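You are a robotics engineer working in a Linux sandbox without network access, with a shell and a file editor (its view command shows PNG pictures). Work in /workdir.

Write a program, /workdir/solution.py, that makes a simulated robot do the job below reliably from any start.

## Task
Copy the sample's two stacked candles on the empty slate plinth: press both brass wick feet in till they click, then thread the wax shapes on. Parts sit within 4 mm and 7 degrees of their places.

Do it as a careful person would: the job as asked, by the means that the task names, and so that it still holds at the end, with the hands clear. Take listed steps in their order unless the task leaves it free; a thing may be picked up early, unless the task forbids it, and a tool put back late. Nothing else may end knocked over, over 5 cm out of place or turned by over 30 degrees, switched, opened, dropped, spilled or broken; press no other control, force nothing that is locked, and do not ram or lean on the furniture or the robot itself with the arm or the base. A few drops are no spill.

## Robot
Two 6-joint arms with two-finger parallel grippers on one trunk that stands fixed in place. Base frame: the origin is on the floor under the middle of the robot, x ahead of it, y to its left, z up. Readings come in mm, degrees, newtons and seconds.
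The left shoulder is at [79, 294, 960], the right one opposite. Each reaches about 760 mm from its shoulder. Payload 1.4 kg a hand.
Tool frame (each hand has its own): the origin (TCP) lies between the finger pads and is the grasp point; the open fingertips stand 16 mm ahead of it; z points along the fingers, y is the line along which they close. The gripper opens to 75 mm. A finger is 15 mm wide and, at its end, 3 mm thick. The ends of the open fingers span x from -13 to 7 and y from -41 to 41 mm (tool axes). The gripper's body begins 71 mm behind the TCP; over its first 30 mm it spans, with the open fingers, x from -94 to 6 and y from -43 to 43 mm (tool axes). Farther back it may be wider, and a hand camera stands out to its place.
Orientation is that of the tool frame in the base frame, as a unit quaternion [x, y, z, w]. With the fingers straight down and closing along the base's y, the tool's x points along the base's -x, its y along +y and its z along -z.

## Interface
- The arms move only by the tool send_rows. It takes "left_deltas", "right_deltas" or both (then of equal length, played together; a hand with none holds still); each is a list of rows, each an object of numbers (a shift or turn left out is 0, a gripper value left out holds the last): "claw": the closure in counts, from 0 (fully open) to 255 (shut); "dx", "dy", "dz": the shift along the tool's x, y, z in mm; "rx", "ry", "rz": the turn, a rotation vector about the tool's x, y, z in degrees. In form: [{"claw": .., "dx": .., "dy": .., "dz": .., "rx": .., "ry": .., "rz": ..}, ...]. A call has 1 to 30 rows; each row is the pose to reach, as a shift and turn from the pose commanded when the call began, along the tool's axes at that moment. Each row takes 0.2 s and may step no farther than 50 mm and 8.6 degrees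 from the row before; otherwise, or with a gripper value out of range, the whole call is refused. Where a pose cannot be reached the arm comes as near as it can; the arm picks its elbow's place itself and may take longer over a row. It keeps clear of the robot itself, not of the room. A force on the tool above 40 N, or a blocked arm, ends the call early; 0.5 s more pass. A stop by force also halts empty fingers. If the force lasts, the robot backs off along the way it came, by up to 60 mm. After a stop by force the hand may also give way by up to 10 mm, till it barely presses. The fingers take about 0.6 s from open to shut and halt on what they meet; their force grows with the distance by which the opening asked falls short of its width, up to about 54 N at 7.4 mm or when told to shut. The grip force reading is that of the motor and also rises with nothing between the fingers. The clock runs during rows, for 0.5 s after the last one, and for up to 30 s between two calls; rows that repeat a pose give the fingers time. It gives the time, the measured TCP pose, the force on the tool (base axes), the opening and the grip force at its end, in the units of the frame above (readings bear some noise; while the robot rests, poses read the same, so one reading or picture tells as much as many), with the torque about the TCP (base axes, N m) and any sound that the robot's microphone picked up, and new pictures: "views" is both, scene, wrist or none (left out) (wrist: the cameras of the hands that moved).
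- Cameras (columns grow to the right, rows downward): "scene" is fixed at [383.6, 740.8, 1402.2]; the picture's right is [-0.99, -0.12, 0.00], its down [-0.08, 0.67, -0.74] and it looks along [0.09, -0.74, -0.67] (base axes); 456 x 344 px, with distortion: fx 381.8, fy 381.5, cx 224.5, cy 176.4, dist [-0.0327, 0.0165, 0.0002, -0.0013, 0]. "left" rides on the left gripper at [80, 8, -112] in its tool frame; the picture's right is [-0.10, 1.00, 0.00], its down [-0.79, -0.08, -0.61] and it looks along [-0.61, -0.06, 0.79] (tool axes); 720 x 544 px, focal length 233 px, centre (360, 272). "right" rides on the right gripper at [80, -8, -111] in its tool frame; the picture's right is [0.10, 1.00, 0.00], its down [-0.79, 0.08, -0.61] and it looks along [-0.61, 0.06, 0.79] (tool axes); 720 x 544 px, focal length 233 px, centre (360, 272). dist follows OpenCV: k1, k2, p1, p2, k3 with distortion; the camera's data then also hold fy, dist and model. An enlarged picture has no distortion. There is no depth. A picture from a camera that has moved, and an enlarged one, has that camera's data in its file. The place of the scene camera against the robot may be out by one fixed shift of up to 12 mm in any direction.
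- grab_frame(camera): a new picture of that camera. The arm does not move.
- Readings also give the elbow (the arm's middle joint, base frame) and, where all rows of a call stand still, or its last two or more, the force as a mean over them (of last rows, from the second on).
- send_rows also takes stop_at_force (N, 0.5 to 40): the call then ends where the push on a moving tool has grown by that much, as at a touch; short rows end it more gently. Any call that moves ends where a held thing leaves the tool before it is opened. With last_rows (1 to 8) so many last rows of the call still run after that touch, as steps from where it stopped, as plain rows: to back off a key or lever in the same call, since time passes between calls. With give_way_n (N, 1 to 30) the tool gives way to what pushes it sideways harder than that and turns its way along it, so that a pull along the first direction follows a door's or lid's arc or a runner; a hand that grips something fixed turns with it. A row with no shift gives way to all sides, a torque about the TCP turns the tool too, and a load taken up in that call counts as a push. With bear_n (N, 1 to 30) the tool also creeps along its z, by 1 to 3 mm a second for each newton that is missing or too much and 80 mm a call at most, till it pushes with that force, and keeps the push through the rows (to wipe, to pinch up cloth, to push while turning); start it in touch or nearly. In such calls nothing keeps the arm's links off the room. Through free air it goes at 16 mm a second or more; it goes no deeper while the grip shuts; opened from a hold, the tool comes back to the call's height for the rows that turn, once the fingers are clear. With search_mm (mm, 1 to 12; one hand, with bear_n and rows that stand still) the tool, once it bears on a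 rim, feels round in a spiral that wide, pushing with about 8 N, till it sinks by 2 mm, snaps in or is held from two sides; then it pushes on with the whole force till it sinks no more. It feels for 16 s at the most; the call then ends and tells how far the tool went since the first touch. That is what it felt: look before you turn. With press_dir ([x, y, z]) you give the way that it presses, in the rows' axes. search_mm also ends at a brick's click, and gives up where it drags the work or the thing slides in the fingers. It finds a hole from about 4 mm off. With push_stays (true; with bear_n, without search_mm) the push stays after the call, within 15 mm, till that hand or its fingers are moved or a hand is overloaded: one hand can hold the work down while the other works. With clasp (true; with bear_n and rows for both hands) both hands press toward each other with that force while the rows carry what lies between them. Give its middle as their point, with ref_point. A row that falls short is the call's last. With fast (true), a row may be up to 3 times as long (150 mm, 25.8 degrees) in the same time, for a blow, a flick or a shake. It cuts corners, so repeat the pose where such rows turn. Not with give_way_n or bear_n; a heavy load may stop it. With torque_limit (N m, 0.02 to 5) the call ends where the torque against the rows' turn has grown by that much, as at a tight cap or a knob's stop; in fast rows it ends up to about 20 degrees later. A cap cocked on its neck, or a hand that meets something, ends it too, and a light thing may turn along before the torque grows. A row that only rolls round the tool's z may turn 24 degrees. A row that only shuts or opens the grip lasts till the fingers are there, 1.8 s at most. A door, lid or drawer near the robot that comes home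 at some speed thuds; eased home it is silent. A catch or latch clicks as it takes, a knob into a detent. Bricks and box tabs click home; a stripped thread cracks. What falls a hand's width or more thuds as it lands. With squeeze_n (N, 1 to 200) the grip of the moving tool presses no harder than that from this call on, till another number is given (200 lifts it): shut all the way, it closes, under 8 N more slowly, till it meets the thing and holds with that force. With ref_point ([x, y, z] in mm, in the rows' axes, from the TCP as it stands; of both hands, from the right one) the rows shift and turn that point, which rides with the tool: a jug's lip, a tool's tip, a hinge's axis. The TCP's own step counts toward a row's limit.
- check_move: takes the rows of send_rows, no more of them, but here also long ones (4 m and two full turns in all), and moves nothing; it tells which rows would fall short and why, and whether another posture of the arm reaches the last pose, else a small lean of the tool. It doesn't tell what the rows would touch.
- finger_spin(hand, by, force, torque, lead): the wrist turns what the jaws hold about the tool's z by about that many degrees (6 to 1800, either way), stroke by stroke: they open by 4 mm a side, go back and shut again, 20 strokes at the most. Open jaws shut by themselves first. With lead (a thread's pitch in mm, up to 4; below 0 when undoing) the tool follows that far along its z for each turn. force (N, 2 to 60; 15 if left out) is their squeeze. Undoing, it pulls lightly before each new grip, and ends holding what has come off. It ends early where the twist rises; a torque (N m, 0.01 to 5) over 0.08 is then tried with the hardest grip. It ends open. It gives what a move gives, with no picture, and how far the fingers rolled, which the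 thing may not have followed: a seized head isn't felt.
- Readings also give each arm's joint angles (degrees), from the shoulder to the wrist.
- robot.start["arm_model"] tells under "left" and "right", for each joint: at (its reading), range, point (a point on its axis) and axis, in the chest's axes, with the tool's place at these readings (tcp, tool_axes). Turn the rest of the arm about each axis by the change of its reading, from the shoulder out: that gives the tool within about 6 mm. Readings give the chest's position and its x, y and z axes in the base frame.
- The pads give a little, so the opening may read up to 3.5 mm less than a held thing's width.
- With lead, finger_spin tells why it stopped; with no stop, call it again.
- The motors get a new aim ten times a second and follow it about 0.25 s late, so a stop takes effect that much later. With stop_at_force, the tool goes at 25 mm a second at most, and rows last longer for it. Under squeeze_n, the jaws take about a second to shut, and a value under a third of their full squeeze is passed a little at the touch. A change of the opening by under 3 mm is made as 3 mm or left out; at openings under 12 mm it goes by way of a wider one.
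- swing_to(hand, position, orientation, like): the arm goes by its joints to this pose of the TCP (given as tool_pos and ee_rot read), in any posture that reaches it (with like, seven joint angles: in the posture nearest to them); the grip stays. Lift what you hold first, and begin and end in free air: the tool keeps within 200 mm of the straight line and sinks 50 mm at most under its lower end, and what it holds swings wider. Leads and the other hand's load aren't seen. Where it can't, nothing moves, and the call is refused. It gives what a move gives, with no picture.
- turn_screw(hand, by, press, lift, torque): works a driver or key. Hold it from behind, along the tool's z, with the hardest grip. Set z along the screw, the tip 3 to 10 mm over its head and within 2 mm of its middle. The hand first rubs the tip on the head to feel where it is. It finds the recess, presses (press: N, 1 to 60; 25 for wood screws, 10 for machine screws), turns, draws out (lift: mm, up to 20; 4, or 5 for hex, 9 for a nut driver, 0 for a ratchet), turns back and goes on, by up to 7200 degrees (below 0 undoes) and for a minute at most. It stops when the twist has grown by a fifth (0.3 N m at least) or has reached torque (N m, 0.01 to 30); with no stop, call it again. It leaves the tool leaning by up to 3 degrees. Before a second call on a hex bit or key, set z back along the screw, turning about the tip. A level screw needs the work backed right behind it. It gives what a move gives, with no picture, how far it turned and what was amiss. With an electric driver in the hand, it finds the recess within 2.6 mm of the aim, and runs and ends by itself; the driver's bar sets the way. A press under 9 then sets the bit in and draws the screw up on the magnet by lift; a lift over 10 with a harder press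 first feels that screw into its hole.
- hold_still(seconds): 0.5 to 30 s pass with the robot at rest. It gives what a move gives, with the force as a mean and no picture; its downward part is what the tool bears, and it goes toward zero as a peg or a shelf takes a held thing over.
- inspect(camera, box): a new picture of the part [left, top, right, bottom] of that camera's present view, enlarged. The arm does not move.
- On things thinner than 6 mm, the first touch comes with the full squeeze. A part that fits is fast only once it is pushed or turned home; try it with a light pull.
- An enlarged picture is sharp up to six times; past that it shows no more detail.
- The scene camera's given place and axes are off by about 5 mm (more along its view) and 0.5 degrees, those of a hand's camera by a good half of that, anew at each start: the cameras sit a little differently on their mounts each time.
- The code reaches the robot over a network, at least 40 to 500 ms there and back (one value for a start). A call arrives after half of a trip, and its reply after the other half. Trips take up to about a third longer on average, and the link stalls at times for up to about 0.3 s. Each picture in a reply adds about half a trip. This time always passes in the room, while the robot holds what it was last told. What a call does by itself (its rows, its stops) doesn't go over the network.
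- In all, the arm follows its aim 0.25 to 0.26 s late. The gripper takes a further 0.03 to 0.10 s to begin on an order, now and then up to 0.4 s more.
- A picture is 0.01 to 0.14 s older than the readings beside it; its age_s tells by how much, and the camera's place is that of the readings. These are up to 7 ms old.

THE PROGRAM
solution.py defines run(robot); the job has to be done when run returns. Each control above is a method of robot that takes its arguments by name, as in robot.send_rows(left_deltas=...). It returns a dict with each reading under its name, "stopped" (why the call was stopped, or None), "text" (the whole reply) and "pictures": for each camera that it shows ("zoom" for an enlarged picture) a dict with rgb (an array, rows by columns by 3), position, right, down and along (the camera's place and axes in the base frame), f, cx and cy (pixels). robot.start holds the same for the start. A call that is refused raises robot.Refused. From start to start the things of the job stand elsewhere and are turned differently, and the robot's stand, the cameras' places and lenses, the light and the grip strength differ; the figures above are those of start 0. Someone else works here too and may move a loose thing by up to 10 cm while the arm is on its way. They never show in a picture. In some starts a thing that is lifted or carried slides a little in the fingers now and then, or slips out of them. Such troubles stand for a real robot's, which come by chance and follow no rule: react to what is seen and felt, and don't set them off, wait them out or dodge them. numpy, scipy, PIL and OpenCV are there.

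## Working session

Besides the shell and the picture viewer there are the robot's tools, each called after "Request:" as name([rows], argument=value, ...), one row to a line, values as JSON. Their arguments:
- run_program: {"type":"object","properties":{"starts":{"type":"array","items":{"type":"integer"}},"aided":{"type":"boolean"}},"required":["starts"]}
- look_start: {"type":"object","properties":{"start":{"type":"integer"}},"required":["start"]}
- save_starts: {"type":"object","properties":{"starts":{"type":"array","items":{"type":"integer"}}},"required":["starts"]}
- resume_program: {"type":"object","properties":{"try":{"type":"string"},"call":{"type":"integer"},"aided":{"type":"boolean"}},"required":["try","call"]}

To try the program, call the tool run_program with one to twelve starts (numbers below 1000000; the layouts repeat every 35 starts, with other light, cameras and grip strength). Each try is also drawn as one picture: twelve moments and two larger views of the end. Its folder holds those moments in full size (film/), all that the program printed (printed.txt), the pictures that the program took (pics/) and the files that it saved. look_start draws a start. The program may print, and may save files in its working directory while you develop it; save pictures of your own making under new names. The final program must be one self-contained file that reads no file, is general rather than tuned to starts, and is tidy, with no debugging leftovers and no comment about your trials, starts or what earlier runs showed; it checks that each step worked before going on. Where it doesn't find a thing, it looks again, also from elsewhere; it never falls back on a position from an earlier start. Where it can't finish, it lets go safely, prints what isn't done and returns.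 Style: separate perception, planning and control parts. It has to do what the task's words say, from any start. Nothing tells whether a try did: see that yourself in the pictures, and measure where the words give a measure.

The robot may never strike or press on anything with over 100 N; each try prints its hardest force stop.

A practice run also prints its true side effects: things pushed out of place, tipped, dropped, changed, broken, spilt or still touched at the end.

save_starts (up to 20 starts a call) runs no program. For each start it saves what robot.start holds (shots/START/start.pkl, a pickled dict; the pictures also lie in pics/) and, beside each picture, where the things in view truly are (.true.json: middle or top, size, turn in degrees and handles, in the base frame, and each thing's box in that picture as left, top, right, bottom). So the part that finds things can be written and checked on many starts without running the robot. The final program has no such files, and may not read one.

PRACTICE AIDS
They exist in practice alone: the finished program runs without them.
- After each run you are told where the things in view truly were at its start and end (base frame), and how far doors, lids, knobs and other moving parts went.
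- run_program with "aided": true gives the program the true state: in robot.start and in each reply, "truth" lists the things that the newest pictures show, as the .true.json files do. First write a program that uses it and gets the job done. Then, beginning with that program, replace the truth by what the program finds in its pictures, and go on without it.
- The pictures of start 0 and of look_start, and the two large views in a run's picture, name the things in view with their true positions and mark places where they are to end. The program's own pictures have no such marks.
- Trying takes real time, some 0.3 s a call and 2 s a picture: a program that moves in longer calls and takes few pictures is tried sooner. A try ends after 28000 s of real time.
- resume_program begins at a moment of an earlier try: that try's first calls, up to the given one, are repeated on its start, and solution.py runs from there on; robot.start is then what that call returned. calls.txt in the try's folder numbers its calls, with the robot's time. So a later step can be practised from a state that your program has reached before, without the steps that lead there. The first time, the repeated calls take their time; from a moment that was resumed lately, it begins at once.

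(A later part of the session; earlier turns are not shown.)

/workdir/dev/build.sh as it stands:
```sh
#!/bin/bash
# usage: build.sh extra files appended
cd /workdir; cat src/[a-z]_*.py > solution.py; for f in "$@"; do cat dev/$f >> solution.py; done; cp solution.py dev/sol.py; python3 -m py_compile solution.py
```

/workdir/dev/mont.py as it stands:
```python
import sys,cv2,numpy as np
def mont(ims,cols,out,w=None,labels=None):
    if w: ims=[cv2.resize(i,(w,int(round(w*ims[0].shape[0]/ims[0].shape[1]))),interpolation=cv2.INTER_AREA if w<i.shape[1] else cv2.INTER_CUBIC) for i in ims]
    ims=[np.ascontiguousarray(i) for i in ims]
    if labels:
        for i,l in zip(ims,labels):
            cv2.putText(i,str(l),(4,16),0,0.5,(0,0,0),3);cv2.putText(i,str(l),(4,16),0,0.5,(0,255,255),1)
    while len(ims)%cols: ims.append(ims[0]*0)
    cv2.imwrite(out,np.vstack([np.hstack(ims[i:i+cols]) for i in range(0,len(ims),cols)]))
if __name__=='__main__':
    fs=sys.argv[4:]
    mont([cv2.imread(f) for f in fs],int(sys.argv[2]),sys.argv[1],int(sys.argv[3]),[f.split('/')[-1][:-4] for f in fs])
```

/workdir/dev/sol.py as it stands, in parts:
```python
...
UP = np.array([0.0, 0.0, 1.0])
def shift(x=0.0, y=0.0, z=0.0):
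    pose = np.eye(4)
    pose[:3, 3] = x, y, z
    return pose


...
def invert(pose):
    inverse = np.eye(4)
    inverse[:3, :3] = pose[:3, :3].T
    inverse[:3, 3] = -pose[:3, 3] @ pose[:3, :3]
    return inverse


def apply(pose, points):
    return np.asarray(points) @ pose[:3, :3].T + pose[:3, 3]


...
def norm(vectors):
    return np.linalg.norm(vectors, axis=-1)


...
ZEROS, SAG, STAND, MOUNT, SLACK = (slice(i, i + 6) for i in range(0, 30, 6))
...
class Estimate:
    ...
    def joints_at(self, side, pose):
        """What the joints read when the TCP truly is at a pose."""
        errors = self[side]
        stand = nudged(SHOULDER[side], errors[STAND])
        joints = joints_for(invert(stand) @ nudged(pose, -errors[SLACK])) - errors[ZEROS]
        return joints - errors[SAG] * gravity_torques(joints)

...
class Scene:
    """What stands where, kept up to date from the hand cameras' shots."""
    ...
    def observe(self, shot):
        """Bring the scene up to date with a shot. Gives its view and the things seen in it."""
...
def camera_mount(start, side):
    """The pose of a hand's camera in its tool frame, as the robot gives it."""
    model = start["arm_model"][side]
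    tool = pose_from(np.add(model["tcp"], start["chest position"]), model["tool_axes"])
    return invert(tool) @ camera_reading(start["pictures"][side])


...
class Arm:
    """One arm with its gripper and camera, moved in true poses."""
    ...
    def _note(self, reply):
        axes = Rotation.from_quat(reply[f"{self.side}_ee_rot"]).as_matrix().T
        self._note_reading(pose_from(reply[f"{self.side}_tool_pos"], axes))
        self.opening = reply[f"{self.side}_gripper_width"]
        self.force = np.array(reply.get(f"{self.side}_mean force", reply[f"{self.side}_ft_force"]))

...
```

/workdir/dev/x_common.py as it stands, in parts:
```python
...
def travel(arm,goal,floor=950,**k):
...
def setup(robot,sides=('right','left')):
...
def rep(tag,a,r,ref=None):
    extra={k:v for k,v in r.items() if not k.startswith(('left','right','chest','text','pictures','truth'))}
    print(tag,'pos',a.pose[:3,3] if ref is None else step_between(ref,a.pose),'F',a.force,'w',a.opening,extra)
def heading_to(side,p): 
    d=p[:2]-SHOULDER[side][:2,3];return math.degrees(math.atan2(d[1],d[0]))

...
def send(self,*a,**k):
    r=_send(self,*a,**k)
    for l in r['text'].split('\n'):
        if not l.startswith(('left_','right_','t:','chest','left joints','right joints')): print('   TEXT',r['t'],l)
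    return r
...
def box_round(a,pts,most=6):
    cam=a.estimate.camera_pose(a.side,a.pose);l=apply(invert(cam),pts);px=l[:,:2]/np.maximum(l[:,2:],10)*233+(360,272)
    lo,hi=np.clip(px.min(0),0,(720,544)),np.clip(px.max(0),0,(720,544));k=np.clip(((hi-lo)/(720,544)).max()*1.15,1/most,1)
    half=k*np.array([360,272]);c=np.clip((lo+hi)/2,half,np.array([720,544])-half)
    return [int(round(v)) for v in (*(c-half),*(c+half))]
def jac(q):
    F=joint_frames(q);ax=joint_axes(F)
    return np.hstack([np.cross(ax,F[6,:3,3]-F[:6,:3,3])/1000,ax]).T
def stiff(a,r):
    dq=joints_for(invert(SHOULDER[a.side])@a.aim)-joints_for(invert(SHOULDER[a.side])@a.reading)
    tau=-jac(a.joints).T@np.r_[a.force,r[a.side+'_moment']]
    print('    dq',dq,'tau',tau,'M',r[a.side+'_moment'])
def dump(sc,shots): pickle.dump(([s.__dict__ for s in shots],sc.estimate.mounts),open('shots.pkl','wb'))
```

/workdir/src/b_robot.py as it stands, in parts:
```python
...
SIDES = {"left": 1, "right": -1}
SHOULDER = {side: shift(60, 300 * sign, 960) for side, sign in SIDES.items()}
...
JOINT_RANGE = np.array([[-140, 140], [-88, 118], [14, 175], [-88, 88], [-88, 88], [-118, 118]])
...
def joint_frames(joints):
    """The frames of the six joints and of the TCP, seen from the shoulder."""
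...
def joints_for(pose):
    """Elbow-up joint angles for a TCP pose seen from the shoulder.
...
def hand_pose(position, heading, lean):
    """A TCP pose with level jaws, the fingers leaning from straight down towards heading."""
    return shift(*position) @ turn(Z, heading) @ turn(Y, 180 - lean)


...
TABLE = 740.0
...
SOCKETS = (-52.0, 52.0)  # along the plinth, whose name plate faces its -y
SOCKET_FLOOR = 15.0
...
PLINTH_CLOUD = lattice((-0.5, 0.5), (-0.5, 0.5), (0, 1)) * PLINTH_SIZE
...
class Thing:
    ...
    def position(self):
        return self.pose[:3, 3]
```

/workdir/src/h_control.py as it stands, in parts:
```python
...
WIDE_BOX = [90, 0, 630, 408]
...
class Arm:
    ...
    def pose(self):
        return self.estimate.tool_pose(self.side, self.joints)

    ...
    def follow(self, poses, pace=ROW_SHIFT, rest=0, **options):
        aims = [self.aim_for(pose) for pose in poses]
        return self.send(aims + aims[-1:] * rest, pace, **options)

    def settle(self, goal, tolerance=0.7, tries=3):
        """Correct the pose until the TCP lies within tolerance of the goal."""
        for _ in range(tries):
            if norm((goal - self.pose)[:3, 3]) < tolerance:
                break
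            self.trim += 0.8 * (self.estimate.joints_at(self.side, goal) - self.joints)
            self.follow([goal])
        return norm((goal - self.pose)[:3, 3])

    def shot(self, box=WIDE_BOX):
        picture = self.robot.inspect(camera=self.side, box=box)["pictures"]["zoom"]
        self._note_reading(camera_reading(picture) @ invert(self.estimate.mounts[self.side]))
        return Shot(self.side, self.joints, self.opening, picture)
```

Request:
run_program(starts=[0])

```text
start 0: the program ran to its end; ended at 98 s after 53 calls; force stops 0; side effects: none; picture: runs/009_start0/film.png
truly, at the start (base frame, mm): empty slate plinth middle [480.0, 70.0, 750.0], turned -90.0 degrees; red wax disc middle [510.0, -368.0, 748.0], turned -58.0 degrees; cream wax rosette middle [375.0, 274.0, 749.0], turned -124.0 degrees; green wax saucer middle [348.0, -302.0, 751.0], turned 148.0 degrees; yellow wax disc middle [494.0, 371.0, 748.0], turned 165.0 degrees; pink wax rosette middle [354.0, -57.0, 749.0], turned -65.0 degrees; blue wax cone middle [557.0, 274.0, 753.0], turned 159.0 degrees; teal wax disc middle [375.0, 75.0, 748.0], turned 88.0 degrees; orange wax ball middle [541.0, -153.0, 755.0], turned -56.0 degrees; purple wax rosette middle [588.0, -78.0, 749.0], turned -62.0 degrees; cream wax saucer middle [481.0, 240.0, 751.0], turned -34.0 degrees; red wax ball middle [470.0, -203.0, 755.0], turned 51.0 degrees; footed wick middle [673.0, 313.0, 811.0], turned 148.0 degrees; footed wick middle [673.0, -1.0, 811.0], turned -89.0 degrees
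truly, at the end (base frame, mm): empty slate plinth middle [480.0, 70.0, 750.0], turned -90.0 degrees; red wax disc middle [510.0, -368.0, 748.0], turned -58.0 degrees; cream wax rosette middle [375.0, 274.0, 749.0], turned -124.0 degrees; green wax saucer middle [348.0, -302.0, 751.0], turned 148.0 degrees; yellow wax disc middle [494.0, 371.0, 748.0], turned 165.0 degrees; pink wax rosette middle [354.0, -57.0, 749.0], turned -65.0 degrees; blue wax cone middle [557.0, 274.0, 753.0], turned 159.0 degrees; teal wax disc middle [375.0, 75.0, 748.0], turned 88.0 degrees; orange wax ball middle [541.0, -153.0, 755.0], turned -56.0 degrees; purple wax rosette middle [588.0, -78.0, 749.0], turned -62.0 degrees; cream wax saucer middle [481.0, 240.0, 751.0], turned -34.0 degrees; red wax ball middle [470.0, -203.0, 755.0], turned 51.0 degrees; footed wick middle [480.0, 122.0, 826.0], turned 136.0 degrees; footed wick middle [673.0, -1.0, 811.0], turned -89.0 degrees; finished sample middle [794.0, 174.0, 818.0], turned -92.0 degrees; sample sign middle [778.0, -143.0, 766.0], turned -109.0 degrees
not found []
3.1837416330472283
1.8401864347975703
8 pos [ 1.54  1.22 10.74  0.14 -0.38  0.31] F [-0.17  0.   -0.28] w 1.8 {'stopped': None, 't': 64.9}
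4 pos [ 1.25  1.23  6.82  0.17 -0.27  0.26] F [-0.34  0.05  0.  ] w 1.8 {'stopped': None, 't': 66.3}
0 pos [ 1.79  1.21  4.32  0.14 -0.38  0.34] F [-0.89  0.65  1.07] w 1.8 {'stopped': None, 't': 67.8}
-4 pos [ 1.62  0.78  4.21  0.04 -0.36  0.21] F [-2.59  0.95  3.8 ] w 1.8 {'stopped': None, 't': 69.2}
4 pos [-1.28  0.75 -1.26 -0.08 -0.21  0.11] F [-0.75  0.16  1.15] w 1.8 {'stopped': None, 't': 72.1}
    dq [ 0.02  1.11  0.13  1.01 -0.21  0.16] tau [ 0.05  0.38  0.05 -0.02 -0.02  0.02] M [0.0, 0.02, 0.01]
8 pos [-1.94  0.61 -2.05 -0.11 -0.31 -0.22] F [-4.68  1.1  10.02] w 1.8 {'stopped': None, 't': 74.7}
    dq [-0.08  2.35  0.71  2.22 -0.46 -0.07] tau [ 0.36  3.67  1.29  0.37 -0.12  0.01] M [0.05, 0.01, 0.0]
12 pos [-2.38  1.39 -2.82 -0.03 -0.63 -0.22] F [-5.38  1.72 13.28] w 1.8 {'stopped': None, 't': 77.3}
    dq [ 0.01  3.64  1.1   3.75 -0.35 -0.2 ] tau [ 0.25  4.92  1.92  0.61 -0.07 -0.06] M [0.1, 0.03, -0.04]
16 pos [-2.67  2.16 -3.7   0.05 -0.76 -0.03] F [-7.75  2.49 17.13] w 1.8 {'stopped': None, 't': 80.0}
    dq [ 0.14  4.85  1.71  4.96 -0.14 -0.15] tau [ 0.31  6.23  2.15  0.65 -0.08 -0.02] M [0.09, 0.03, -0.01]
20 pos [-3.48  1.28 -4.8  -0.18 -0.82 -0.11] F [-9.79  3.58 22.23] w 1.8 {'stopped': None, 't': 82.6}
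    dq [ 0.22  6.01  2.28  6.31 -0.25 -0.01] tau [ 0.17  8.09  2.82  0.89 -0.04  0.01] M [0.08, 0.04, 0.03]
24 pos [-5.1   2.17 -7.58 -0.27 -1.06 -0.02] F [-11.06   4.41  26.33] w 1.8 {'stopped': None, 't': 85.2}
    dq [ 0.21  7.11  2.28  8.41 -0.22  0.07] tau [ 0.06  9.58  3.42  1.19 -0.02 -0.01] M [0.07, 0.05, 0.01]
28 pos [ -6.71   3.2  -11.03   0.1   -0.51  -0.03] F [-12.4    4.98  29.28] w 1.8 {'stopped': None, 't': 87.8}
    dq [ 0.22  7.97  3.14  8.91 -0.16 -0.02] tau [ 0.01 10.57  3.66  1.24  0.01  0.02] M [0.06, 0.02, 0.05]
   TEXT 93.9 heard: snap
rel pos [-2.07 -1.56 -3.23 -0.48  0.39 -0.05] F [-0.51  0.48 -2.71] w 1.8 {'stopped': None, 't': 93.9, 'heard': 'snap'}
    dq [ 0.08 -0.34 -0.32  0.5  -0.39  0.45] tau [-0.12 -0.91 -0.7  -0.11 -0.06  0.09] M [-0.29, -0.3, 0.01]
open pos [-1.28  3.53 -2.12  0.26  0.44  0.8 ] F [-1.68  1.83  0.14] w 29.6 {'stopped': None, 't': 95.3}
```

```bash
cd /workdir && cat > dev/x2.py <<'EOF'
def run(robot):
    sc=Scene({s:camera_mount(robot.start,s) for s in SIDES});a=Arm(robot,'left',sc.estimate);rng=np.random.default_rng(0);L=[]
    FK=lambda q:SHOULDER['left']@joint_frames(q)[-1];IK=lambda T:joints_for(invert(SHOULDER['left'])@T)
    q0=IK(hand_pose((500,300,960),10,40));travel(a,FK(q0));q=IK(a.aim)
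    def go(tag,qs):
        r=a.send([FK(x) for x in qs]);L.append((tag,qs[-1],IK(a.reading),r['t'],a.force,r['left_moment']))
    for i in range(30):
        q=q+rng.normal(0,0.3,6);go('A',[q])
        if i%3==0:
            r=robot.hold_still(seconds=3);a._note(r);L.append(('hold',q,IK(a.reading),r['t'],a.force,r['left_moment']))
    for tag,pat in (('plain',[0,0]),('d1',[.8,-.6,.45,-.3,.15,0]),('d2',np.repeat([.7,-.5,.4,-.3,.2,0],2)),('d3',[1.5,-1.2,.9,-.6,.3,0])):
        for i in range(16):
            q=q0+rng.normal(0,0.8,6);go(tag,[q+p for p in pat])
    for sg in (1,-1,1):
        for i in range(14): q=q+sg*0.1;go('ramp',[q])
    pickle.dump(L,open('L.pkl','wb'))
EOF
dev/build.sh x_common.py x2.py
```

```text
(no output)
```

Request:
run_program(starts=[0])

```text
start 0: the program ran to its end; ended at 226 s after 147 calls; force stops 0; side effects: none; picture: runs/010_start0/film.png
truly, at the start (base frame, mm): empty slate plinth middle [480.0, 70.0, 750.0], turned -90.0 degrees; red wax disc middle [510.0, -368.0, 748.0], turned -58.0 degrees; cream wax rosette middle [375.0, 274.0, 749.0], turned -124.0 degrees; green wax saucer middle [348.0, -302.0, 751.0], turned 148.0 degrees; yellow wax disc middle [494.0, 371.0, 748.0], turned 165.0 degrees; pink wax rosette middle [354.0, -57.0, 749.0], turned -65.0 degrees; blue wax cone middle [557.0, 274.0, 753.0], turned 159.0 degrees; teal wax disc middle [375.0, 75.0, 748.0], turned 88.0 degrees; orange wax ball middle [541.0, -153.0, 755.0], turned -56.0 degrees; purple wax rosette middle [588.0, -78.0, 749.0], turned -62.0 degrees; cream wax saucer middle [481.0, 240.0, 751.0], turned -34.0 degrees; red wax ball middle [470.0, -203.0, 755.0], turned 51.0 degrees; footed wick middle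 [673.0, 313.0, 811.0], turned 148.0 degrees; footed wick middle [673.0, -1.0, 811.0], turned -89.0 degrees
truly, at the end (base frame, mm): empty slate plinth middle [480.0, 70.0, 750.0], turned -90.0 degrees; red wax disc middle [510.0, -368.0, 748.0], turned -58.0 degrees; cream wax rosette middle [375.0, 274.0, 749.0], turned -124.0 degrees; green wax saucer middle [348.0, -302.0, 751.0], turned 148.0 degrees; yellow wax disc middle [494.0, 371.0, 748.0], turned 165.0 degrees; pink wax rosette middle [354.0, -57.0, 749.0], turned -65.0 degrees; blue wax cone middle [557.0, 274.0, 753.0], turned 159.0 degrees; teal wax disc middle [375.0, 75.0, 748.0], turned 88.0 degrees; orange wax ball middle [541.0, -153.0, 755.0], turned -56.0 degrees; purple wax rosette middle [588.0, -78.0, 749.0], turned -62.0 degrees; cream wax saucer middle [481.0, 240.0, 751.0], turned -34.0 degrees; red wax ball middle [470.0, -203.0, 755.0], turned 51.0 degrees; footed wick middle [673.0, 313.0, 811.0], turned 148.0 degrees; footed wick middle [673.0, -1.0, 811.0], turned -89.0 degrees; finished sample middle [794.0, 174.0, 818.0], turned -92.0 degrees
```

```bash
cd /workdir/dev && cat > id1.py <<'EOF'
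from sol import *
import glob,matplotlib;matplotlib.use('Agg');import matplotlib.pyplot as plt
EOF
python3 -c "import matplotlib" ; cat > id1.py <<'EOF'
from sol import *
import glob
L=pickle.load(open(sorted(glob.glob('../runs/*/L.pkl'))[-1],'rb'))
FK=lambda q:joint_frames(q)[-1][:3,3]
for tag in ('A','plain','d1','d2','d3'):
    E=np.array([e[2]-e[1] for e in L if e[0]==tag]);P=np.array([FK(e[2])-FK(e[1]) for e in L if e[0]==tag]);print(tag,E.mean(0),E.std(0),P.mean(0),P.std(0))
print('hold',np.array([b[2]-a[2] for a,b in zip(L,L[1:]) if b[0]=='hold']).std(0))
R=[e for e in L if e[0]=='ramp']
for j in range(6): print(j,np.round(100*np.array([e[2][j]-R[0][1][j] for e in R])).astype(int))
print('a',np.round(100*np.array([e[1][0]-R[0][1][0] for e in R])).astype(int))
R=[e for e in L if e[0]=='A']
for j in (0,1,2,3):
    print(j,np.round(100*np.array([e[1][j]-R[0][1][j] for e in R])).astype(int));print(j,np.round(100*np.array([e[2][j]-R[0][1][j] for e in R])).astype(int))
EOF
python3 id1.py
```

```text
A [-0.   -0.06  0.03 -0.02  0.06 -0.05] [0.16 0.17 0.21 0.22 0.15 0.16] [-0.04 -0.2   0.27] [0.69 1.13 1.35]
plain [-0.01 -0.01  0.16 -0.09  0.01  0.01] [0.17 0.31 0.25 0.32 0.18 0.18] [-0.36 -0.07 -0.73] [1.   1.1  2.16]
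d1 [-0.06  0.11 -0.18  0.18 -0.02 -0.05] [0.11 0.12 0.29 0.23 0.16 0.12] [ 0.15 -0.43 -0.04] [0.56 0.52 0.91]
d2 [-0.02  0.08 -0.22  0.21  0.12  0.03] [0.06 0.07 0.18 0.25 0.13 0.16] [ 0.19 -0.49  0.33] [0.56 0.39 0.62]
d3 [-0.11  0.12 -0.26  0.15 -0.02 -0.05] [0.18 0.14 0.22 0.21 0.15 0.15] [ 0.61 -0.86  0.43] [0.81 1.19 0.85]
hold [0.04 0.03 0.06 0.06 0.06 0.04]
0 [-37  -6 -14   2  24  33  54  58  45  69  84  87 102 107 108 101  90  88  81  66  56  44  50  36  15  24  14   8   3  12  18  19  27  39  60  68  68  75  85  88 106 110]
1 [ 17  18  15  15  21  30  41  39  57  84  88  91 124 124 134 126 128 125 132 116 114  71  82  72  66  56  16  29  17  25  22  31  25  40  36  62  66  69 103 108 110 103]
2 [-63 -28  -7  32  25  30  38  41  52  61  67  66  60 121  73  86  82  88  61  43  13  43  26 -27 -21 -14  -7 -50 -19   5  10   6  45  35  65  42  53  82  55  75  79 112]
3 [ 52  31  41  14  46  46  49  48  79  88  87  89 131 122 159 107 120  92 112  89 100  39  54  60  51  38   9  40  11  15  13  59  25  55  50  83  80  62 123 114 113 102]
4 [-23  20   2  14  26  41  67  70  43  95 104 107 106 109 109 106 100  97  96  98  68  60  74  40  29  44  33  29  25  34  23  32  37  47  80  87  74  79  89  78 122 126]
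5 [-52  -2 -17  -5  -1  27  37  41  34  76  86  89  90  80  81  89  80  79  84  83  48  54  54  18  14  17  14   9   6  10   9  17  23  30  63  66  59  64  67  62 101 103]
a [  0  10  20  30  40  50  60  70  80  90 100 110 120 130 120 110 100  90  80  70  60  50  40  30  20  10   0 -10   0  10  20  30  40  50  60  70  80  90 100 110 120 130]
0 [  0  39 -31 -18   9 -21 -41  -1  53  15   2  49  79  81  42  34  39  34 -34 -13  11 -32 -21 -92 -83 -91 -82 -98 -49 -30]
0 [-18  41 -15 -10   2   3 -51 -32  52  27   7   7  62  61  57  47  60  44 -14  -8  11 -35 -21 -78 -79 -88 -95 -85 -63 -40]
1 [  0  28  22  53  56  50  46  69 109 121  85 125 107 167 185 233 215 183 195 172 197 205 245 281 271 273 270 263 290 286]
1 [  7  13  11  28  34  35  32  43  78  99 102 107 104 149 180 228 228 222 212 213 202 201 222 270 267 271 261 268 269 271]
2 [  0 -21 -58 -62 -85 -89 -66 -58 -47 -34  18  37  91  97 115 102  61  88  70 113 115  98  98 108  51  25 -10  44  76  32]
2 [ 33   6 -34 -53 -53 -60 -63 -57 -31 -28  11  36  72  84  85  73  48  58  67  68 101 112  98  91  63  46   9  71  70  65]
3 [   0  -38  -60  -19  -47  -30   14    5  -31  -10  -25  -91 -131 -150 -111 -133 -175 -214 -210 -189 -231 -262 -231 -218 -222 -237 -309 -310 -309 -278]
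3 [ -26  -18  -60  -32  -75  -56  -20   -9  -36  -22  -26  -91 -128 -143  -95  -93 -143 -159 -219 -164 -211 -288 -248 -213 -222 -233 -317 -340 -315 -310]Traceback (most recent call last):
  File "<string>", line 1, in <module>
    import matplotlib
ModuleNotFoundError: No module named 'matplotlib'
```

```bash
cd /workdir && python3 - <<'EOF'
p='src/h_control.py';s=open(p).read()
old=s[s.index('    def settle('):s.index('    def shot(')]
s=s.replace(old,'''    def settle(self, goal, tolerance=1.0):
        """Go to a pose, and correct until the TCP lies within tolerance of it."""
        self.follow([goal], rest=1)
        for _ in range(6):
            if norm((goal - self.pose)[:3, 3] * (1, 1, 0.6)) < tolerance:
                break
            self.trim += 0.45 * (self.estimate.joints_at(self.side, goal) - self.joints)
            self.follow([goal])
        return norm((goal - self.pose)[:3, 3])

''');open(p,'w').write(s)
EOF
cat >> dev/x_common.py <<'EOF'
def best_heading(a,p,lean,zs):
    def m(h):
        q=np.array([a.estimate.joints_at(a.side,hand_pose((p[0],p[1],z),h,lean)) for z in zs])
        return min(np.minimum(q-JOINT_RANGE[:,0]-(0,0,12,0,0,0),JOINT_RANGE[:,1]-q).min(),8)-abs(q[0,5])/100
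    h=max(range(-180,180,5),key=m);print('  heading',h,'margin',round(m(h),1));return h
K=np.array([80,80,80,10,10,10])
def mount_wick(sc,a,look,w,rel,up=50):
    h=heading_to(a.side,w.position);G=hand_pose(w.position+UP*up,h,45)
    travel(a,shift(z=60)@G@shift(z=-90));look()
    G=hand_pose(w.position+UP*up,h,45);a.follow([G@shift(z=-40)],20,opening=30);look()
    G=hand_pose(w.position+UP*up,h,45);r=a.follow([G],10);print(a.settle(G))
    r=a.follow([G],rest=4,opening=0);look()
    hold=invert(a.pose)@w.pose;w.state='held'
    r=a.follow([shift(z=130)@G],15,rest=1)
    h=heading_to(a.side,(sc.plinth.pose@rel)[:3,3])
    def goal():
        S=sc.plinth.pose@rel;P=hand_pose(S[:3,3],h,45);return shift(*(S-P@hold)[:3,3])@P
    pl=lambda: look(box_round(a,apply(sc.plinth.pose,PLINTH_CLOUD)))
    travel(a,shift(z=110)@goal());pl()
    a.follow([shift(z=12)@goal()],15,rest=1);w.pose=a.pose@hold;pl();P=goal();print(a.settle(shift(z=12)@P))
    r=a.follow([shift(z=0)@P],2,rest=2);rep(0,a,r,P)
    for F in (4,8,12,16,20,24,28,32):
        a.trim=(np.degrees(1/K)+a.estimate[a.side][SAG])*(jac(a.joints)[:3].T@(-F*UP))
        r=a.follow([P],5,rest=3);rep(F,a,r,P);stiff(a,r)
        if r.get('heard') or norm((a.pose-P)[:2,3])>15: break
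    a.trim=np.zeros(6)
    r=a.follow([P],15,rest=3);rep('rel',a,r,P)
    r=a.send([a.aim]*3,opening=75);rep('open',a,r,P)
    w.pose=sc.plinth.pose@rel;w.state='mounted'
    a.follow([shift(z=140)@P],20)
EOF
cat > dev/x3.py <<'EOF'
def run(robot):
    sc,arms,shots=setup(robot,('left',));a=arms['left']
    w=max(sc.wicks,key=lambda t:t.position[1] if t.pose is not None else -999)
    def look(box=WIDE_BOX):
        sh=a.shot(box);shots.append(sh);return sc.observe(sh)
    S=max((sc.plinth.pose@shift(x,0,SOCKET_FLOOR) for x in SOCKETS),key=lambda p:p[1,3]);rel=invert(sc.plinth.pose)@S
    mount_wick(sc,a,look,w,rel)
    for lean in (0,45):
        p=(380,440) if lean==0 else (520,480);h=best_heading(a,p,lean,(760,930))
        travel(a,hand_pose((*p,930),h,lean));a.follow([hand_pose((*p,775),h,lean)],25,opening=40);look();a.settle(hand_pose((*p,765),h,lean));out=[]
        for z in (760,757,754,751,748,744):
            a.follow([hand_pose((*p,z),h,lean)],2);out.append((z,a.pose[2,3],a.force[2]))
        print('touch',lean,np.array(out).T);a.follow([hand_pose((*p,930),h,lean)],25)
    p=(sc.plinth.pose@rel)[:2,3]
    for lean in (-10,20,35,45,50):
        h=best_heading(a,p,lean,(786,925));travel(a,hand_pose((*p,925),h,lean));a.follow([hand_pose((*p,850),h,lean)],15);a.settle(hand_pose((*p,845),h,lean));out=[]
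        for z in range(839,784,-6):
            a.follow([hand_pose((*p,z),h,lean)],3);out.append((z,a.pose[2,3],a.force[2]))
            if a.pose[2,3]-z>7: break
        print('wick',lean,np.array(out[-4:]).T);shots.append(a.shot([180,220,540,492]));a.follow([hand_pose((*p,925),h,lean)],20)
    dump(sc,shots)
EOF
dev/build.sh x_common.py x3.py
```

```text
(no output)
```

Request:
run_program(starts=[0])

```text
start 0: the program ran to its end; ended at 213 s after 153 calls; force stops 0; side effects: none; picture: runs/011_start0/film.png
truly, at the start (base frame, mm): empty slate plinth middle [480.0, 70.0, 750.0], turned -90.0 degrees; red wax disc middle [510.0, -368.0, 748.0], turned -58.0 degrees; cream wax rosette middle [375.0, 274.0, 749.0], turned -124.0 degrees; green wax saucer middle [348.0, -302.0, 751.0], turned 148.0 degrees; yellow wax disc middle [494.0, 371.0, 748.0], turned 165.0 degrees; pink wax rosette middle [354.0, -57.0, 749.0], turned -65.0 degrees; blue wax cone middle [557.0, 274.0, 753.0], turned 159.0 degrees; teal wax disc middle [375.0, 75.0, 748.0], turned 88.0 degrees; orange wax ball middle [541.0, -153.0, 755.0], turned -56.0 degrees; purple wax rosette middle [588.0, -78.0, 749.0], turned -62.0 degrees; cream wax saucer middle [481.0, 240.0, 751.0], turned -34.0 degrees; red wax ball middle [470.0, -203.0, 755.0], turned 51.0 degrees; footed wick middle [673.0, 313.0, 811.0], turned 148.0 degrees; footed wick middle [673.0, -1.0, 811.0], turned -89.0 degrees
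truly, at the end (base frame, mm): empty slate plinth middle [480.0, 70.0, 750.0], turned -90.0 degrees; red wax disc middle [510.0, -368.0, 748.0], turned -58.0 degrees; cream wax rosette middle [375.0, 274.0, 749.0], turned -124.0 degrees; green wax saucer middle [348.0, -302.0, 751.0], turned 148.0 degrees; yellow wax disc middle [494.0, 371.0, 748.0], turned 165.0 degrees; pink wax rosette middle [354.0, -57.0, 749.0], turned -65.0 degrees; blue wax cone middle [557.0, 274.0, 753.0], turned 159.0 degrees; teal wax disc middle [375.0, 75.0, 748.0], turned 88.0 degrees; orange wax ball middle [541.0, -153.0, 755.0], turned -56.0 degrees; purple wax rosette middle [588.0, -78.0, 749.0], turned -62.0 degrees; cream wax saucer middle [481.0, 240.0, 751.0], turned -34.0 degrees; red wax ball middle [470.0, -203.0, 755.0], turned 51.0 degrees; footed wick middle [480.0, 122.0, 827.0], turned 131.0 degrees; footed wick middle [673.0, -1.0, 811.0], turned -89.0 degrees; finished sample middle [794.0, 174.0, 818.0], turned -92.0 degrees; sample sign middle [778.0, -143.0, 766.0], turned -109.0 degrees
not found []
4.3591959380917675
0.5424581939364558
0 pos [ 0.44 -0.8   3.91 -0.07 -0.12 -0.19] F [-1.77  0.92  2.73] w 1.8 {'stopped': None, 't': 69.1}
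4 pos [-1.9   0.62 -0.13  0.17  0.3  -0.26] F [-0.31  0.21  4.32] w 1.8 {'stopped': None, 't': 71.7}
    dq [-0.13  1.55  0.71  2.91 -0.24 -0.2 ] tau [-0.03  1.87  1.23  0.52  0.01 -0.01] M [0.0, -0.03, 0.0]
8 pos [-2.28  0.92 -1.24  0.23  0.4  -0.38] F [-0.43  0.06  8.09] w 1.8 {'stopped': None, 't': 74.2}
    dq [-0.17  2.73  1.53  6.2  -0.4  -0.3 ] tau [ 0.08  3.52  2.36  1.01 -0.05 -0.02] M [0.01, -0.03, -0.03]
12 pos [-3.35  2.47 -2.57  0.6   0.88  0.04] F [-0.71  0.69 12.55] w 1.8 {'stopped': None, 't': 76.6}
    dq [-0.01  3.97  2.55  8.77 -0.07 -0.09] tau [-0.14  5.39  3.53  1.48  0.01 -0.02] M [-0.02, -0.03, -0.03]
   TEXT 79.0 heard: snap
16 pos [-4.54  3.72 -4.77  0.82  0.95  0.18] F [-3.65  1.69 16.51] w 1.8 {'stopped': None, 't': 79.0, 'heard': 'snap'}
    dq [ 0.05  5.12  3.04 12.17  0.16 -0.11] tau [-0.05  7.23  4.14  1.97 -0.04  0.01] M [-0.28, -0.6, -0.02]
rel pos [-1.08  1.55 -0.58  0.09 -0.15  0.18] F [-1.92  1.3  -0.5 ] w 1.8 {'stopped': None, 't': 81.8}
open pos [ 1.34  1.11  2.93  0.13 -0.27  0.16] F [-0.79  0.3   0.1 ] w 74.6 {'stopped': None, 't': 83.5}
  heading 20 margin 8.0
touch 0 [[760.   757.   754.   751.   748.   744.  ]
 [760.75 759.26 756.15 754.65 754.57 754.36]
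 [  0.6    1.1    0.     2.3    4.5    6.2 ]]
  heading 20 margin 8.0
touch 45 [[760.   757.   754.   751.   748.   744.  ]
 [759.76 757.34 754.03 753.83 753.63 753.42]
 [  0.1    0.4   -0.5    3.9    5.3    8.5 ]]
  heading -125 margin 7.1
wick -10 [[803.   797.   791.   785.  ]
 [804.86 799.15 792.23 786.51]
 [  1.     0.8   -1.     0.3 ]]
  heading -25 margin 8.0
wick 20 [[839.   833.   827.   821.  ]
 [842.17 835.45 829.1  828.63]
 [  0.6    0.9    0.5    6.2 ]]
  heading -25 margin 8.0
wick 35 [[827.   821.   815.   809.  ]
 [826.41 820.99 818.09 817.93]
 [ -1.2    0.1    3.4    5.7 ]]
  heading -25 margin 8.0
wick 45 [[815.   809.   803.   797.  ]
 [816.14 810.7  807.11 807.16]
 [  0.1    0.7    2.     3.4 ]]
  heading -25 margin 8.0
   TEXT 210.2 heard: pop
wick 50 [[803.   797.   791.   785.  ]
 [804.06 799.02 793.51 786.75]
 [ -0.7    0.3   -0.2    0.5 ]]
```

```bash
cd /workdir/dev && tail -7 ../runs/011_start0/calls.txt; python3 mont.py a.png 2 600 $(ls ../runs/011_start0/pics/*zoom.png | tail -5 | sed -n '1p;2p;4p;5p')
```

```text
147 207.1 s send_rows
148 208.1 s send_rows
149 209.1 s send_rows
150 210.2 s send_rows
151 211.2 s send_rows
152 211.3 s inspect
153 213.4 s send_rows
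```

View /workdir/dev/a.png

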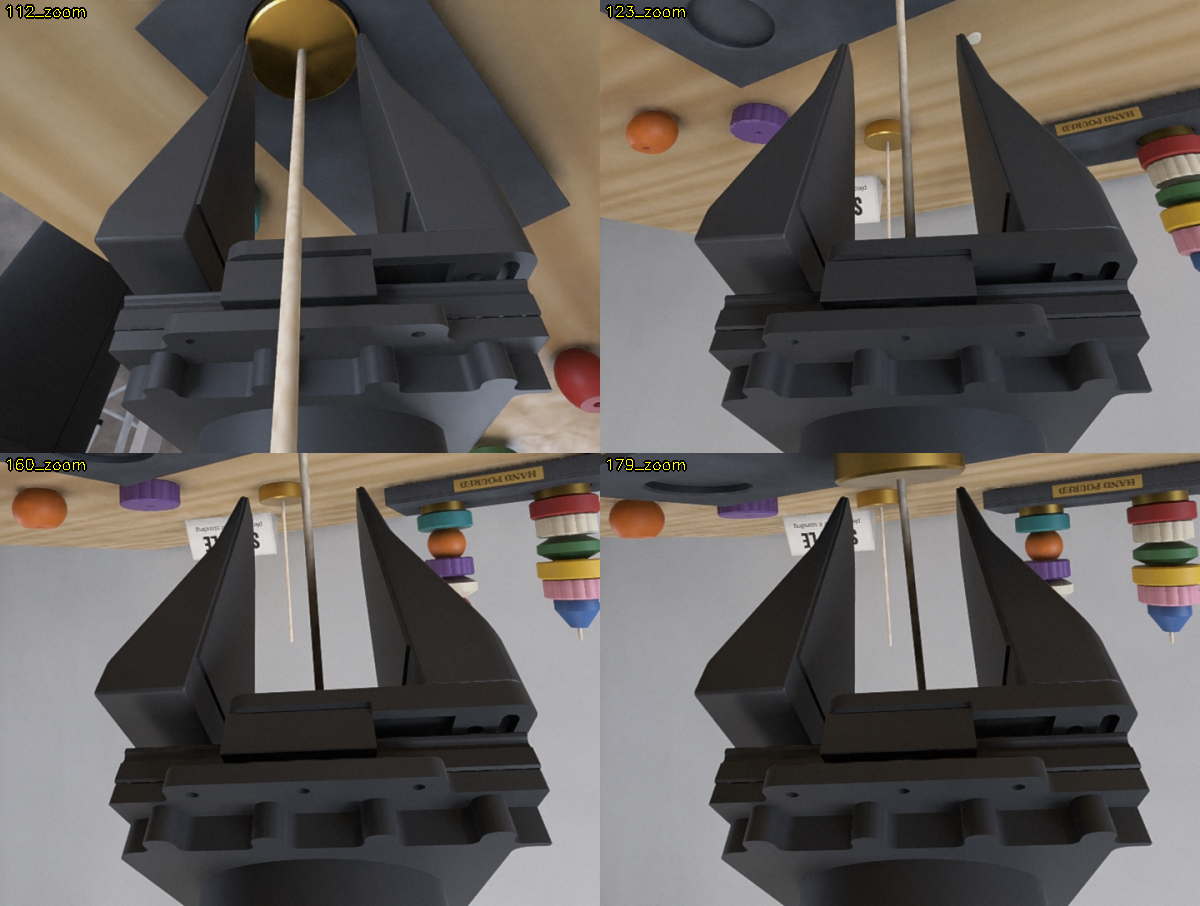

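```bash
cd /workdir && cat >> dev/x_common.py <<'EOF'
def repress(sc,a,rel,lean=12,up=105):
    p=(sc.plinth.pose@rel)[:3,3];h=best_heading(a,p,lean,(850,925));P=hand_pose(p+UP*up,h,lean)
    travel(a,shift(z=925-P[2,3])@P,opening=40);a.follow([P],15);a.settle(P);a.follow([P],rest=3,opening=0,squeeze_n=200)
    for F in (8,12,16,20,24,28):
        a.trim=(np.degrees(1/K)+0.5*a.estimate[a.side][SAG])*(jac(a.joints)[:3].T@(-F*UP))
        r=a.follow([P],5,rest=2);rep(F,a,r,P)
        if r.get('heard') or norm((a.pose-P)[:2,3])>15: break
    a.trim=np.zeros(6);r=a.follow([P],15,rest=1);a.send([a.aim]*3,opening=30);return P
EOF
cat > dev/x4.py <<'EOF'
def run(robot):
    sc,arms,shots=setup(robot,('left',));a=arms['left']
    w=max(sc.wicks,key=lambda t:t.position[1] if t.pose is not None else -999)
    def look(box=WIDE_BOX):
        sh=a.shot(box);shots.append(sh);return sc.observe(sh)
    S=max((sc.plinth.pose@shift(x,0,SOCKET_FLOOR) for x in SOCKETS),key=lambda p:p[1,3]);rel=invert(sc.plinth.pose)@S
    mount_wick(sc,a,look,w,rel,62)
    P=repress(sc,a,rel) if 0 else None
    p=(sc.plinth.pose@rel)[:3,3];h=best_heading(a,p,12,(850,925));P=hand_pose((*p[:2],895),h,12)
    travel(a,shift(z=30)@P,opening=13);a.settle(P);out=[]
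    for y in range(2,40,2):
        r=a.follow([P@shift(y=y)],rest=1);out.append((y,(invert(P)@a.pose)[1,3],a.force@P[:3,1]))
        if r.get('heard'): break
    print(np.array(out).T);a.follow([P],opening=40);a.follow([shift(z=30)@P])
    if r.get('heard'): P=repress(sc,a,rel);a.follow([shift(z=70)@P],20)
    seat=769;N={x.name:x for x in sc.wax}
    for name,lean in (('yellow disc',45),('teal disc',-10),('orange ball',45),('cream saucer',15),('blue cone',30)):
        x=N[name];print('==',name,len(shots));h=best_heading(a,x.position,lean,(756,900))
        def G():
            T=hand_pose(x.position,h,lean);T=T@shift(z=-6);T[2,3]=TABLE+2.5+6*abs(math.sin(math.radians(lean)))+14*math.cos(math.radians(lean));return T
        travel(a,shift(z=150)@G(),opening=75);look();a.follow([shift(z=40)@G()],25,rest=1);look();a.settle(shift(z=12)@G());print(a.settle(G()));look(box_round(a,apply(x.pose,x.cloud*1.5)))
        r=a.follow([G()],rest=5,opening=0,squeeze_n=10);rep('grip',a,r,G());hold=invert(a.pose)@x.pose;x.state='held';T=a.pose
        a.follow([shift(z=50)@T],12,rest=1);shots.append(a.shot(box_round(a,apply(a.pose@hold,x.cloud*1.3))));a.follow([shift(z=150)@T],25)
        p=(sc.plinth.pose@rel)[:3,3];h=best_heading(a,p,lean,(786,935))
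        def goal(z):
            P=hand_pose((0,0,0),h,lean);return shift(*(np.r_[(sc.plinth.pose@rel)[:2,3],z]-(P@hold)[:3,3]))@P
        a.follow([shift(z=930-a.pose[2,3])@a.pose]);travel(a,goal(917));x.pose=a.pose@hold;look();print(a.settle(goal(903)));shots.append(a.shot(box_round(a,apply(a.pose@hold,x.cloud*1.5))))
        r=a.follow([goal(887)],3,rest=1);rep('on',a,r,goal(887))
        if (a.pose-goal(887))[2,3]>6: print('MISSED');break
        low=seat if lean<0 else max(seat,897-60/math.cos(math.radians(lean))-(goal(0)@shift(z=6))[2,3]-6/math.cos(math.radians(lean)))
        r=a.follow([goal(low)],6,rest=1);rep(f'down {low-seat:.0f}',a,r,goal(low));shots.append(a.shot(box_round(a,apply(a.pose@hold,x.cloud*1.5))))
        r=a.send([a.aim]*3,opening=75);x.state='mounted';x.pose=shift(*p[:2],seat);seat+=x.shape.height
        a.follow([goal(917)],20)
    look();dump(sc,shots)
EOF
sed -i 's/;stiff(a,r)$//; s/+a.estimate\[a.side\]\[SAG\])/+0.5*a.estimate[a.side][SAG])/' dev/x_common.py
dev/build.sh x_common.py x4.py
```

```text
(no output)
```

Request:
run_program(starts=[0])

```text
start 0: the program ran to its end; ended at 168 s after 107 calls; force stops 0; side effects: sc yellow disc is still touched; picture: runs/012_start0/film.png
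truly, at the start (base frame, mm): empty slate plinth middle [480.0, 70.0, 750.0], turned -90.0 degrees; red wax disc middle [510.0, -368.0, 748.0], turned -58.0 degrees; cream wax rosette middle [375.0, 274.0, 749.0], turned -124.0 degrees; green wax saucer middle [348.0, -302.0, 751.0], turned 148.0 degrees; yellow wax disc middle [494.0, 371.0, 748.0], turned 165.0 degrees; pink wax rosette middle [354.0, -57.0, 749.0], turned -65.0 degrees; blue wax cone middle [557.0, 274.0, 753.0], turned 159.0 degrees; teal wax disc middle [375.0, 75.0, 748.0], turned 88.0 degrees; orange wax ball middle [541.0, -153.0, 755.0], turned -56.0 degrees; purple wax rosette middle [588.0, -78.0, 749.0], turned -62.0 degrees; cream wax saucer middle [481.0, 240.0, 751.0], turned -34.0 degrees; red wax ball middle [470.0, -203.0, 755.0], turned 51.0 degrees; footed wick middle [673.0, 313.0, 811.0], turned 148.0 degrees; footed wick middle [673.0, -1.0, 811.0], turned -89.0 degrees
truly, at the end (base frame, mm): empty slate plinth middle [473.0, 73.0, 750.0], turned -86.0 degrees; red wax disc middle [510.0, -368.0, 748.0], turned -58.0 degrees; cream wax rosette middle [375.0, 274.0, 749.0], turned -124.0 degrees; green wax saucer middle [348.0, -302.0, 751.0], turned 148.0 degrees; yellow wax disc middle [484.0, 119.0, 907.0], turned 130.0 degrees; pink wax rosette middle [354.0, -57.0, 749.0], turned -65.0 degrees; blue wax cone middle [557.0, 274.0, 753.0], turned 159.0 degrees; teal wax disc middle [375.0, 75.0, 748.0], turned 88.0 degrees; orange wax ball middle [541.0, -153.0, 755.0], turned -56.0 degrees; purple wax rosette middle [588.0, -78.0, 749.0], turned -62.0 degrees; cream wax saucer middle [481.0, 240.0, 751.0], turned -34.0 degrees; red wax ball middle [470.0, -203.0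, 755.0], turned 51.0 degrees; footed wick middle [473.0, 124.0, 828.0], turned 134.0 degrees; footed wick middle [673.0, -1.0, 811.0], turned -89.0 degrees; finished sample middle [794.0, 174.0, 818.0], turned -92.0 degrees; sample sign middle [778.0, -143.0, 766.0], turned -109.0 degrees
{'stopped': None, 't': 104.4, 'stops so far': 4}
   TEXT 106.4 stops so far: 4
open pos [-11.58   4.62   2.02   1.02   2.58   0.07] F [-0.22 -0.03  0.03] w 74.9 {'stopped': None, 't': 106.4, 'stops so far': 4}
   TEXT 108.4 stops so far: 4
  heading -25 margin 8.0
   TEXT 110.5 stops so far: 4
   TEXT 111.5 stops so far: 4
   TEXT 112.3 stops so far: 4
   TEXT 113.1 stops so far: 4
   TEXT 114.0 stops so far: 4
   TEXT 114.8 stops so far: 4
   TEXT 115.6 stops so far: 4
   TEXT 116.6 stops so far: 4
   TEXT 117.6 stops so far: 4
   TEXT 118.7 stops so far: 4
   TEXT 119.7 stops so far: 4
   TEXT 120.7 stops so far: 4
   TEXT 121.7 stops so far: 4
   TEXT 122.8 stops so far: 4
   TEXT 123.8 stops so far: 4
   TEXT 124.8 stops so far: 4
   TEXT 125.8 stops so far: 4
   TEXT 126.8 stops so far: 4
   TEXT 127.9 stops so far: 4
   TEXT 128.9 stops so far: 4
   TEXT 129.9 stops so far: 4
   TEXT 130.9 stops so far: 4
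   TEXT 131.9 stops so far: 4
   TEXT 133.0 stops so far: 4
   TEXT 134.0 stops so far: 4
   TEXT 135.0 stops so far: 4
[[ 2.    4.    6.    8.   10.   12.   14.   16.   18.   20.   22.   24.   26.   28.   30.   32.   34.   36.   38.  ]
 [ 0.12  2.01  4.32  6.13  8.    9.5  11.32 14.16 16.07 17.91 20.75 22.01 23.29 25.66 27.58 29.94 31.48 34.58 36.46]
 [-0.53  0.5  -0.37 -0.25  0.19 -0.08 -0.23 -0.15 -0.25 -0.89 -0.08 -0.16 -0.4   0.14 -0.44  0.53 -0.61 -0.3  -0.57]]
   TEXT 136.3 stops so far: 4
   TEXT 137.2 stops so far: 4
== yellow disc 12
  heading 10 margin 8.0
   TEXT 140.0 stops so far: 4
   TEXT 142.2 stops so far: 4
   TEXT 143.5 stops so far: 4
   TEXT 144.3 stops so far: 4
   TEXT 145.2 stops so far: 4
   TEXT 146.0 stops so far: 4
   TEXT 146.8 stops so far: 4
   TEXT 147.6 stops so far: 4
   TEXT 148.4 stops so far: 4
   TEXT 149.4 stops so far: 4
0.9306584573917478
   TEXT 151.6 stops so far: 4
grip pos [ 0.12  0.52 -0.83  0.02  0.15  0.02] F [-0.04  0.09  0.32] w 53.0 {'stopped': None, 't': 151.6, 'stops so far': 4}
   TEXT 153.4 stops so far: 4
   TEXT 155.2 stops so far: 4
  heading -25 margin 8.0
   TEXT 156.0 stops so far: 4
   TEXT 158.8 stops so far: 4
   TEXT 160.5 stops so far: 4
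   TEXT 161.3 stops so far: 4
   TEXT 162.2 stops so far: 4
   TEXT 163.0 stops so far: 4
   TEXT 163.8 stops so far: 4
   TEXT 164.6 stops so far: 4
   TEXT 165.4 stops so far: 4
4.133396834948579
   TEXT 167.6 stops so far: 4
on pos [ 4.86 -2.35 11.9  -1.01 -2.09  0.09] F [0.4 0.8 1.8] w 53.0 {'stopped': None, 't': 167.6, 'stops so far': 4}
MISSED
```

```bash
cd /workdir/dev && grep -v "TEXT.*stops so far" ../runs/012_start0/printed.txt | head -24 | cut -c1-260; sed -i "s/'right joints'))/'right joints','stops so'))/; s/'pictures','truth'))/'pictures','truth','stops'))/" x_common.py
```

```text
not found []
0.6667231222688749
0.7395607207268491
0 pos [ 2.91 -1.13  4.43 -0.16 -0.67 -0.01] F [-1.03  0.51  2.02] w 1.8 {'stopped': None, 't': 68.5}
4 pos [ 1.95 -0.63  3.63 -0.04 -0.58 -0.09] F [-0.61  0.21  4.59] w 1.8 {'stopped': None, 't': 71.1}
8 pos [ 1.18 -0.38  2.83 -0.03 -0.54 -0.13] F [-0.51  0.    8.21] w 1.8 {'stopped': None, 't': 73.8}
12 pos [-0.49  0.05  1.2   0.03 -0.23 -0.2 ] F [-1.69  0.79 13.94] w 1.8 {'stopped': None, 't': 76.2}
16 pos [-1.46  0.69  0.29  0.23 -0.02 -0.23] F [-1.64  0.57 17.39] w 1.8 {'stopped': None, 't': 78.6}
   TEXT 81.5 stopped in row 9 (left hand): the arm was blocked; the commanded pose is now the measured one
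20 pos [ 5.59 -2.62  6.83 -0.83 -1.93 -0.02] F [-2.31  0.77 21.46] w 1.8 {'stopped': 'stopped in row 9 (left hand): the arm was blocked; the commanded pose is now the measured one', 't': 81.5, 'stops so far': 1, 'stopped in row 9 (left hand)': 'the arm was blo
   TEXT 88.7 stopped in row 30 (left hand): the arm was blocked; the commanded pose is now the measured one
24 pos [-4.74  2.99  2.52  0.35  0.    0.15] F [ 0.1 -0.3  0.6] w 1.8 {'stopped': 'stopped in row 30 (left hand): the arm was blocked; the commanded pose is now the measured one', 't': 88.7, 'stops so far': 2, 'stopped in row 30 (left hand)': 'the arm was bloc
   TEXT 95.8 stopped in row 30 (left hand): the arm was blocked; the commanded pose is now the measured one
28 pos [-5.56  3.24  3.76  0.26 -0.39 -0.01] F [ 0.7  0.1 -0.5] w 1.8 {'stopped': 'stopped in row 30 (left hand): the arm was blocked; the commanded pose is now the measured one', 't': 95.8, 'stops so far': 3, 'stopped in row 30 (left hand)': 'the arm was bloc
   TEXT 102.9 stopped in row 30 (left hand): the arm was blocked; the commanded pose is now the measured one
32 pos [-11.42   4.46   4.06   0.34   0.99   0.03] F [ 0.   0.6 -0.6] w 1.8 {'stopped': 'stopped in row 30 (left hand): the arm was blocked; the commanded pose is now the measured one', 't': 102.9, 'stops so far': 4, 'stopped in row 30 (left hand)': 'the arm w
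rel pos [-11.38   4.94   1.72   1.13   2.56   0.14] F [-5.97  1.65  7.86] w 1.8 {'stopped': None, 't': 104.4, 'stops so far': 4}
open pos [-11.58   4.62   2.02   1.02   2.58   0.07] F [-0.22 -0.03  0.03] w 74.9 {'stopped': None, 't': 106.4, 'stops so far': 4}
  heading -25 margin 8.0
[[ 2.    4.    6.    8.   10.   12.   14.   16.   18.   20.   22.   24.   26.   28.   30.   32.   34.   36.   38.  ]
 [ 0.12  2.01  4.32  6.13  8.    9.5  11.32 14.16 16.07 17.91 20.75 22.01 23.29 25.66 27.58 29.94 31.48 34.58 36.46]
 [-0.53  0.5  -0.37 -0.25  0.19 -0.08 -0.23 -0.15 -0.25 -0.89 -0.08 -0.16 -0.4   0.14 -0.44  0.53 -0.61 -0.3  -0.57]]
== yellow disc 12
  heading 10 margin 8.0
```

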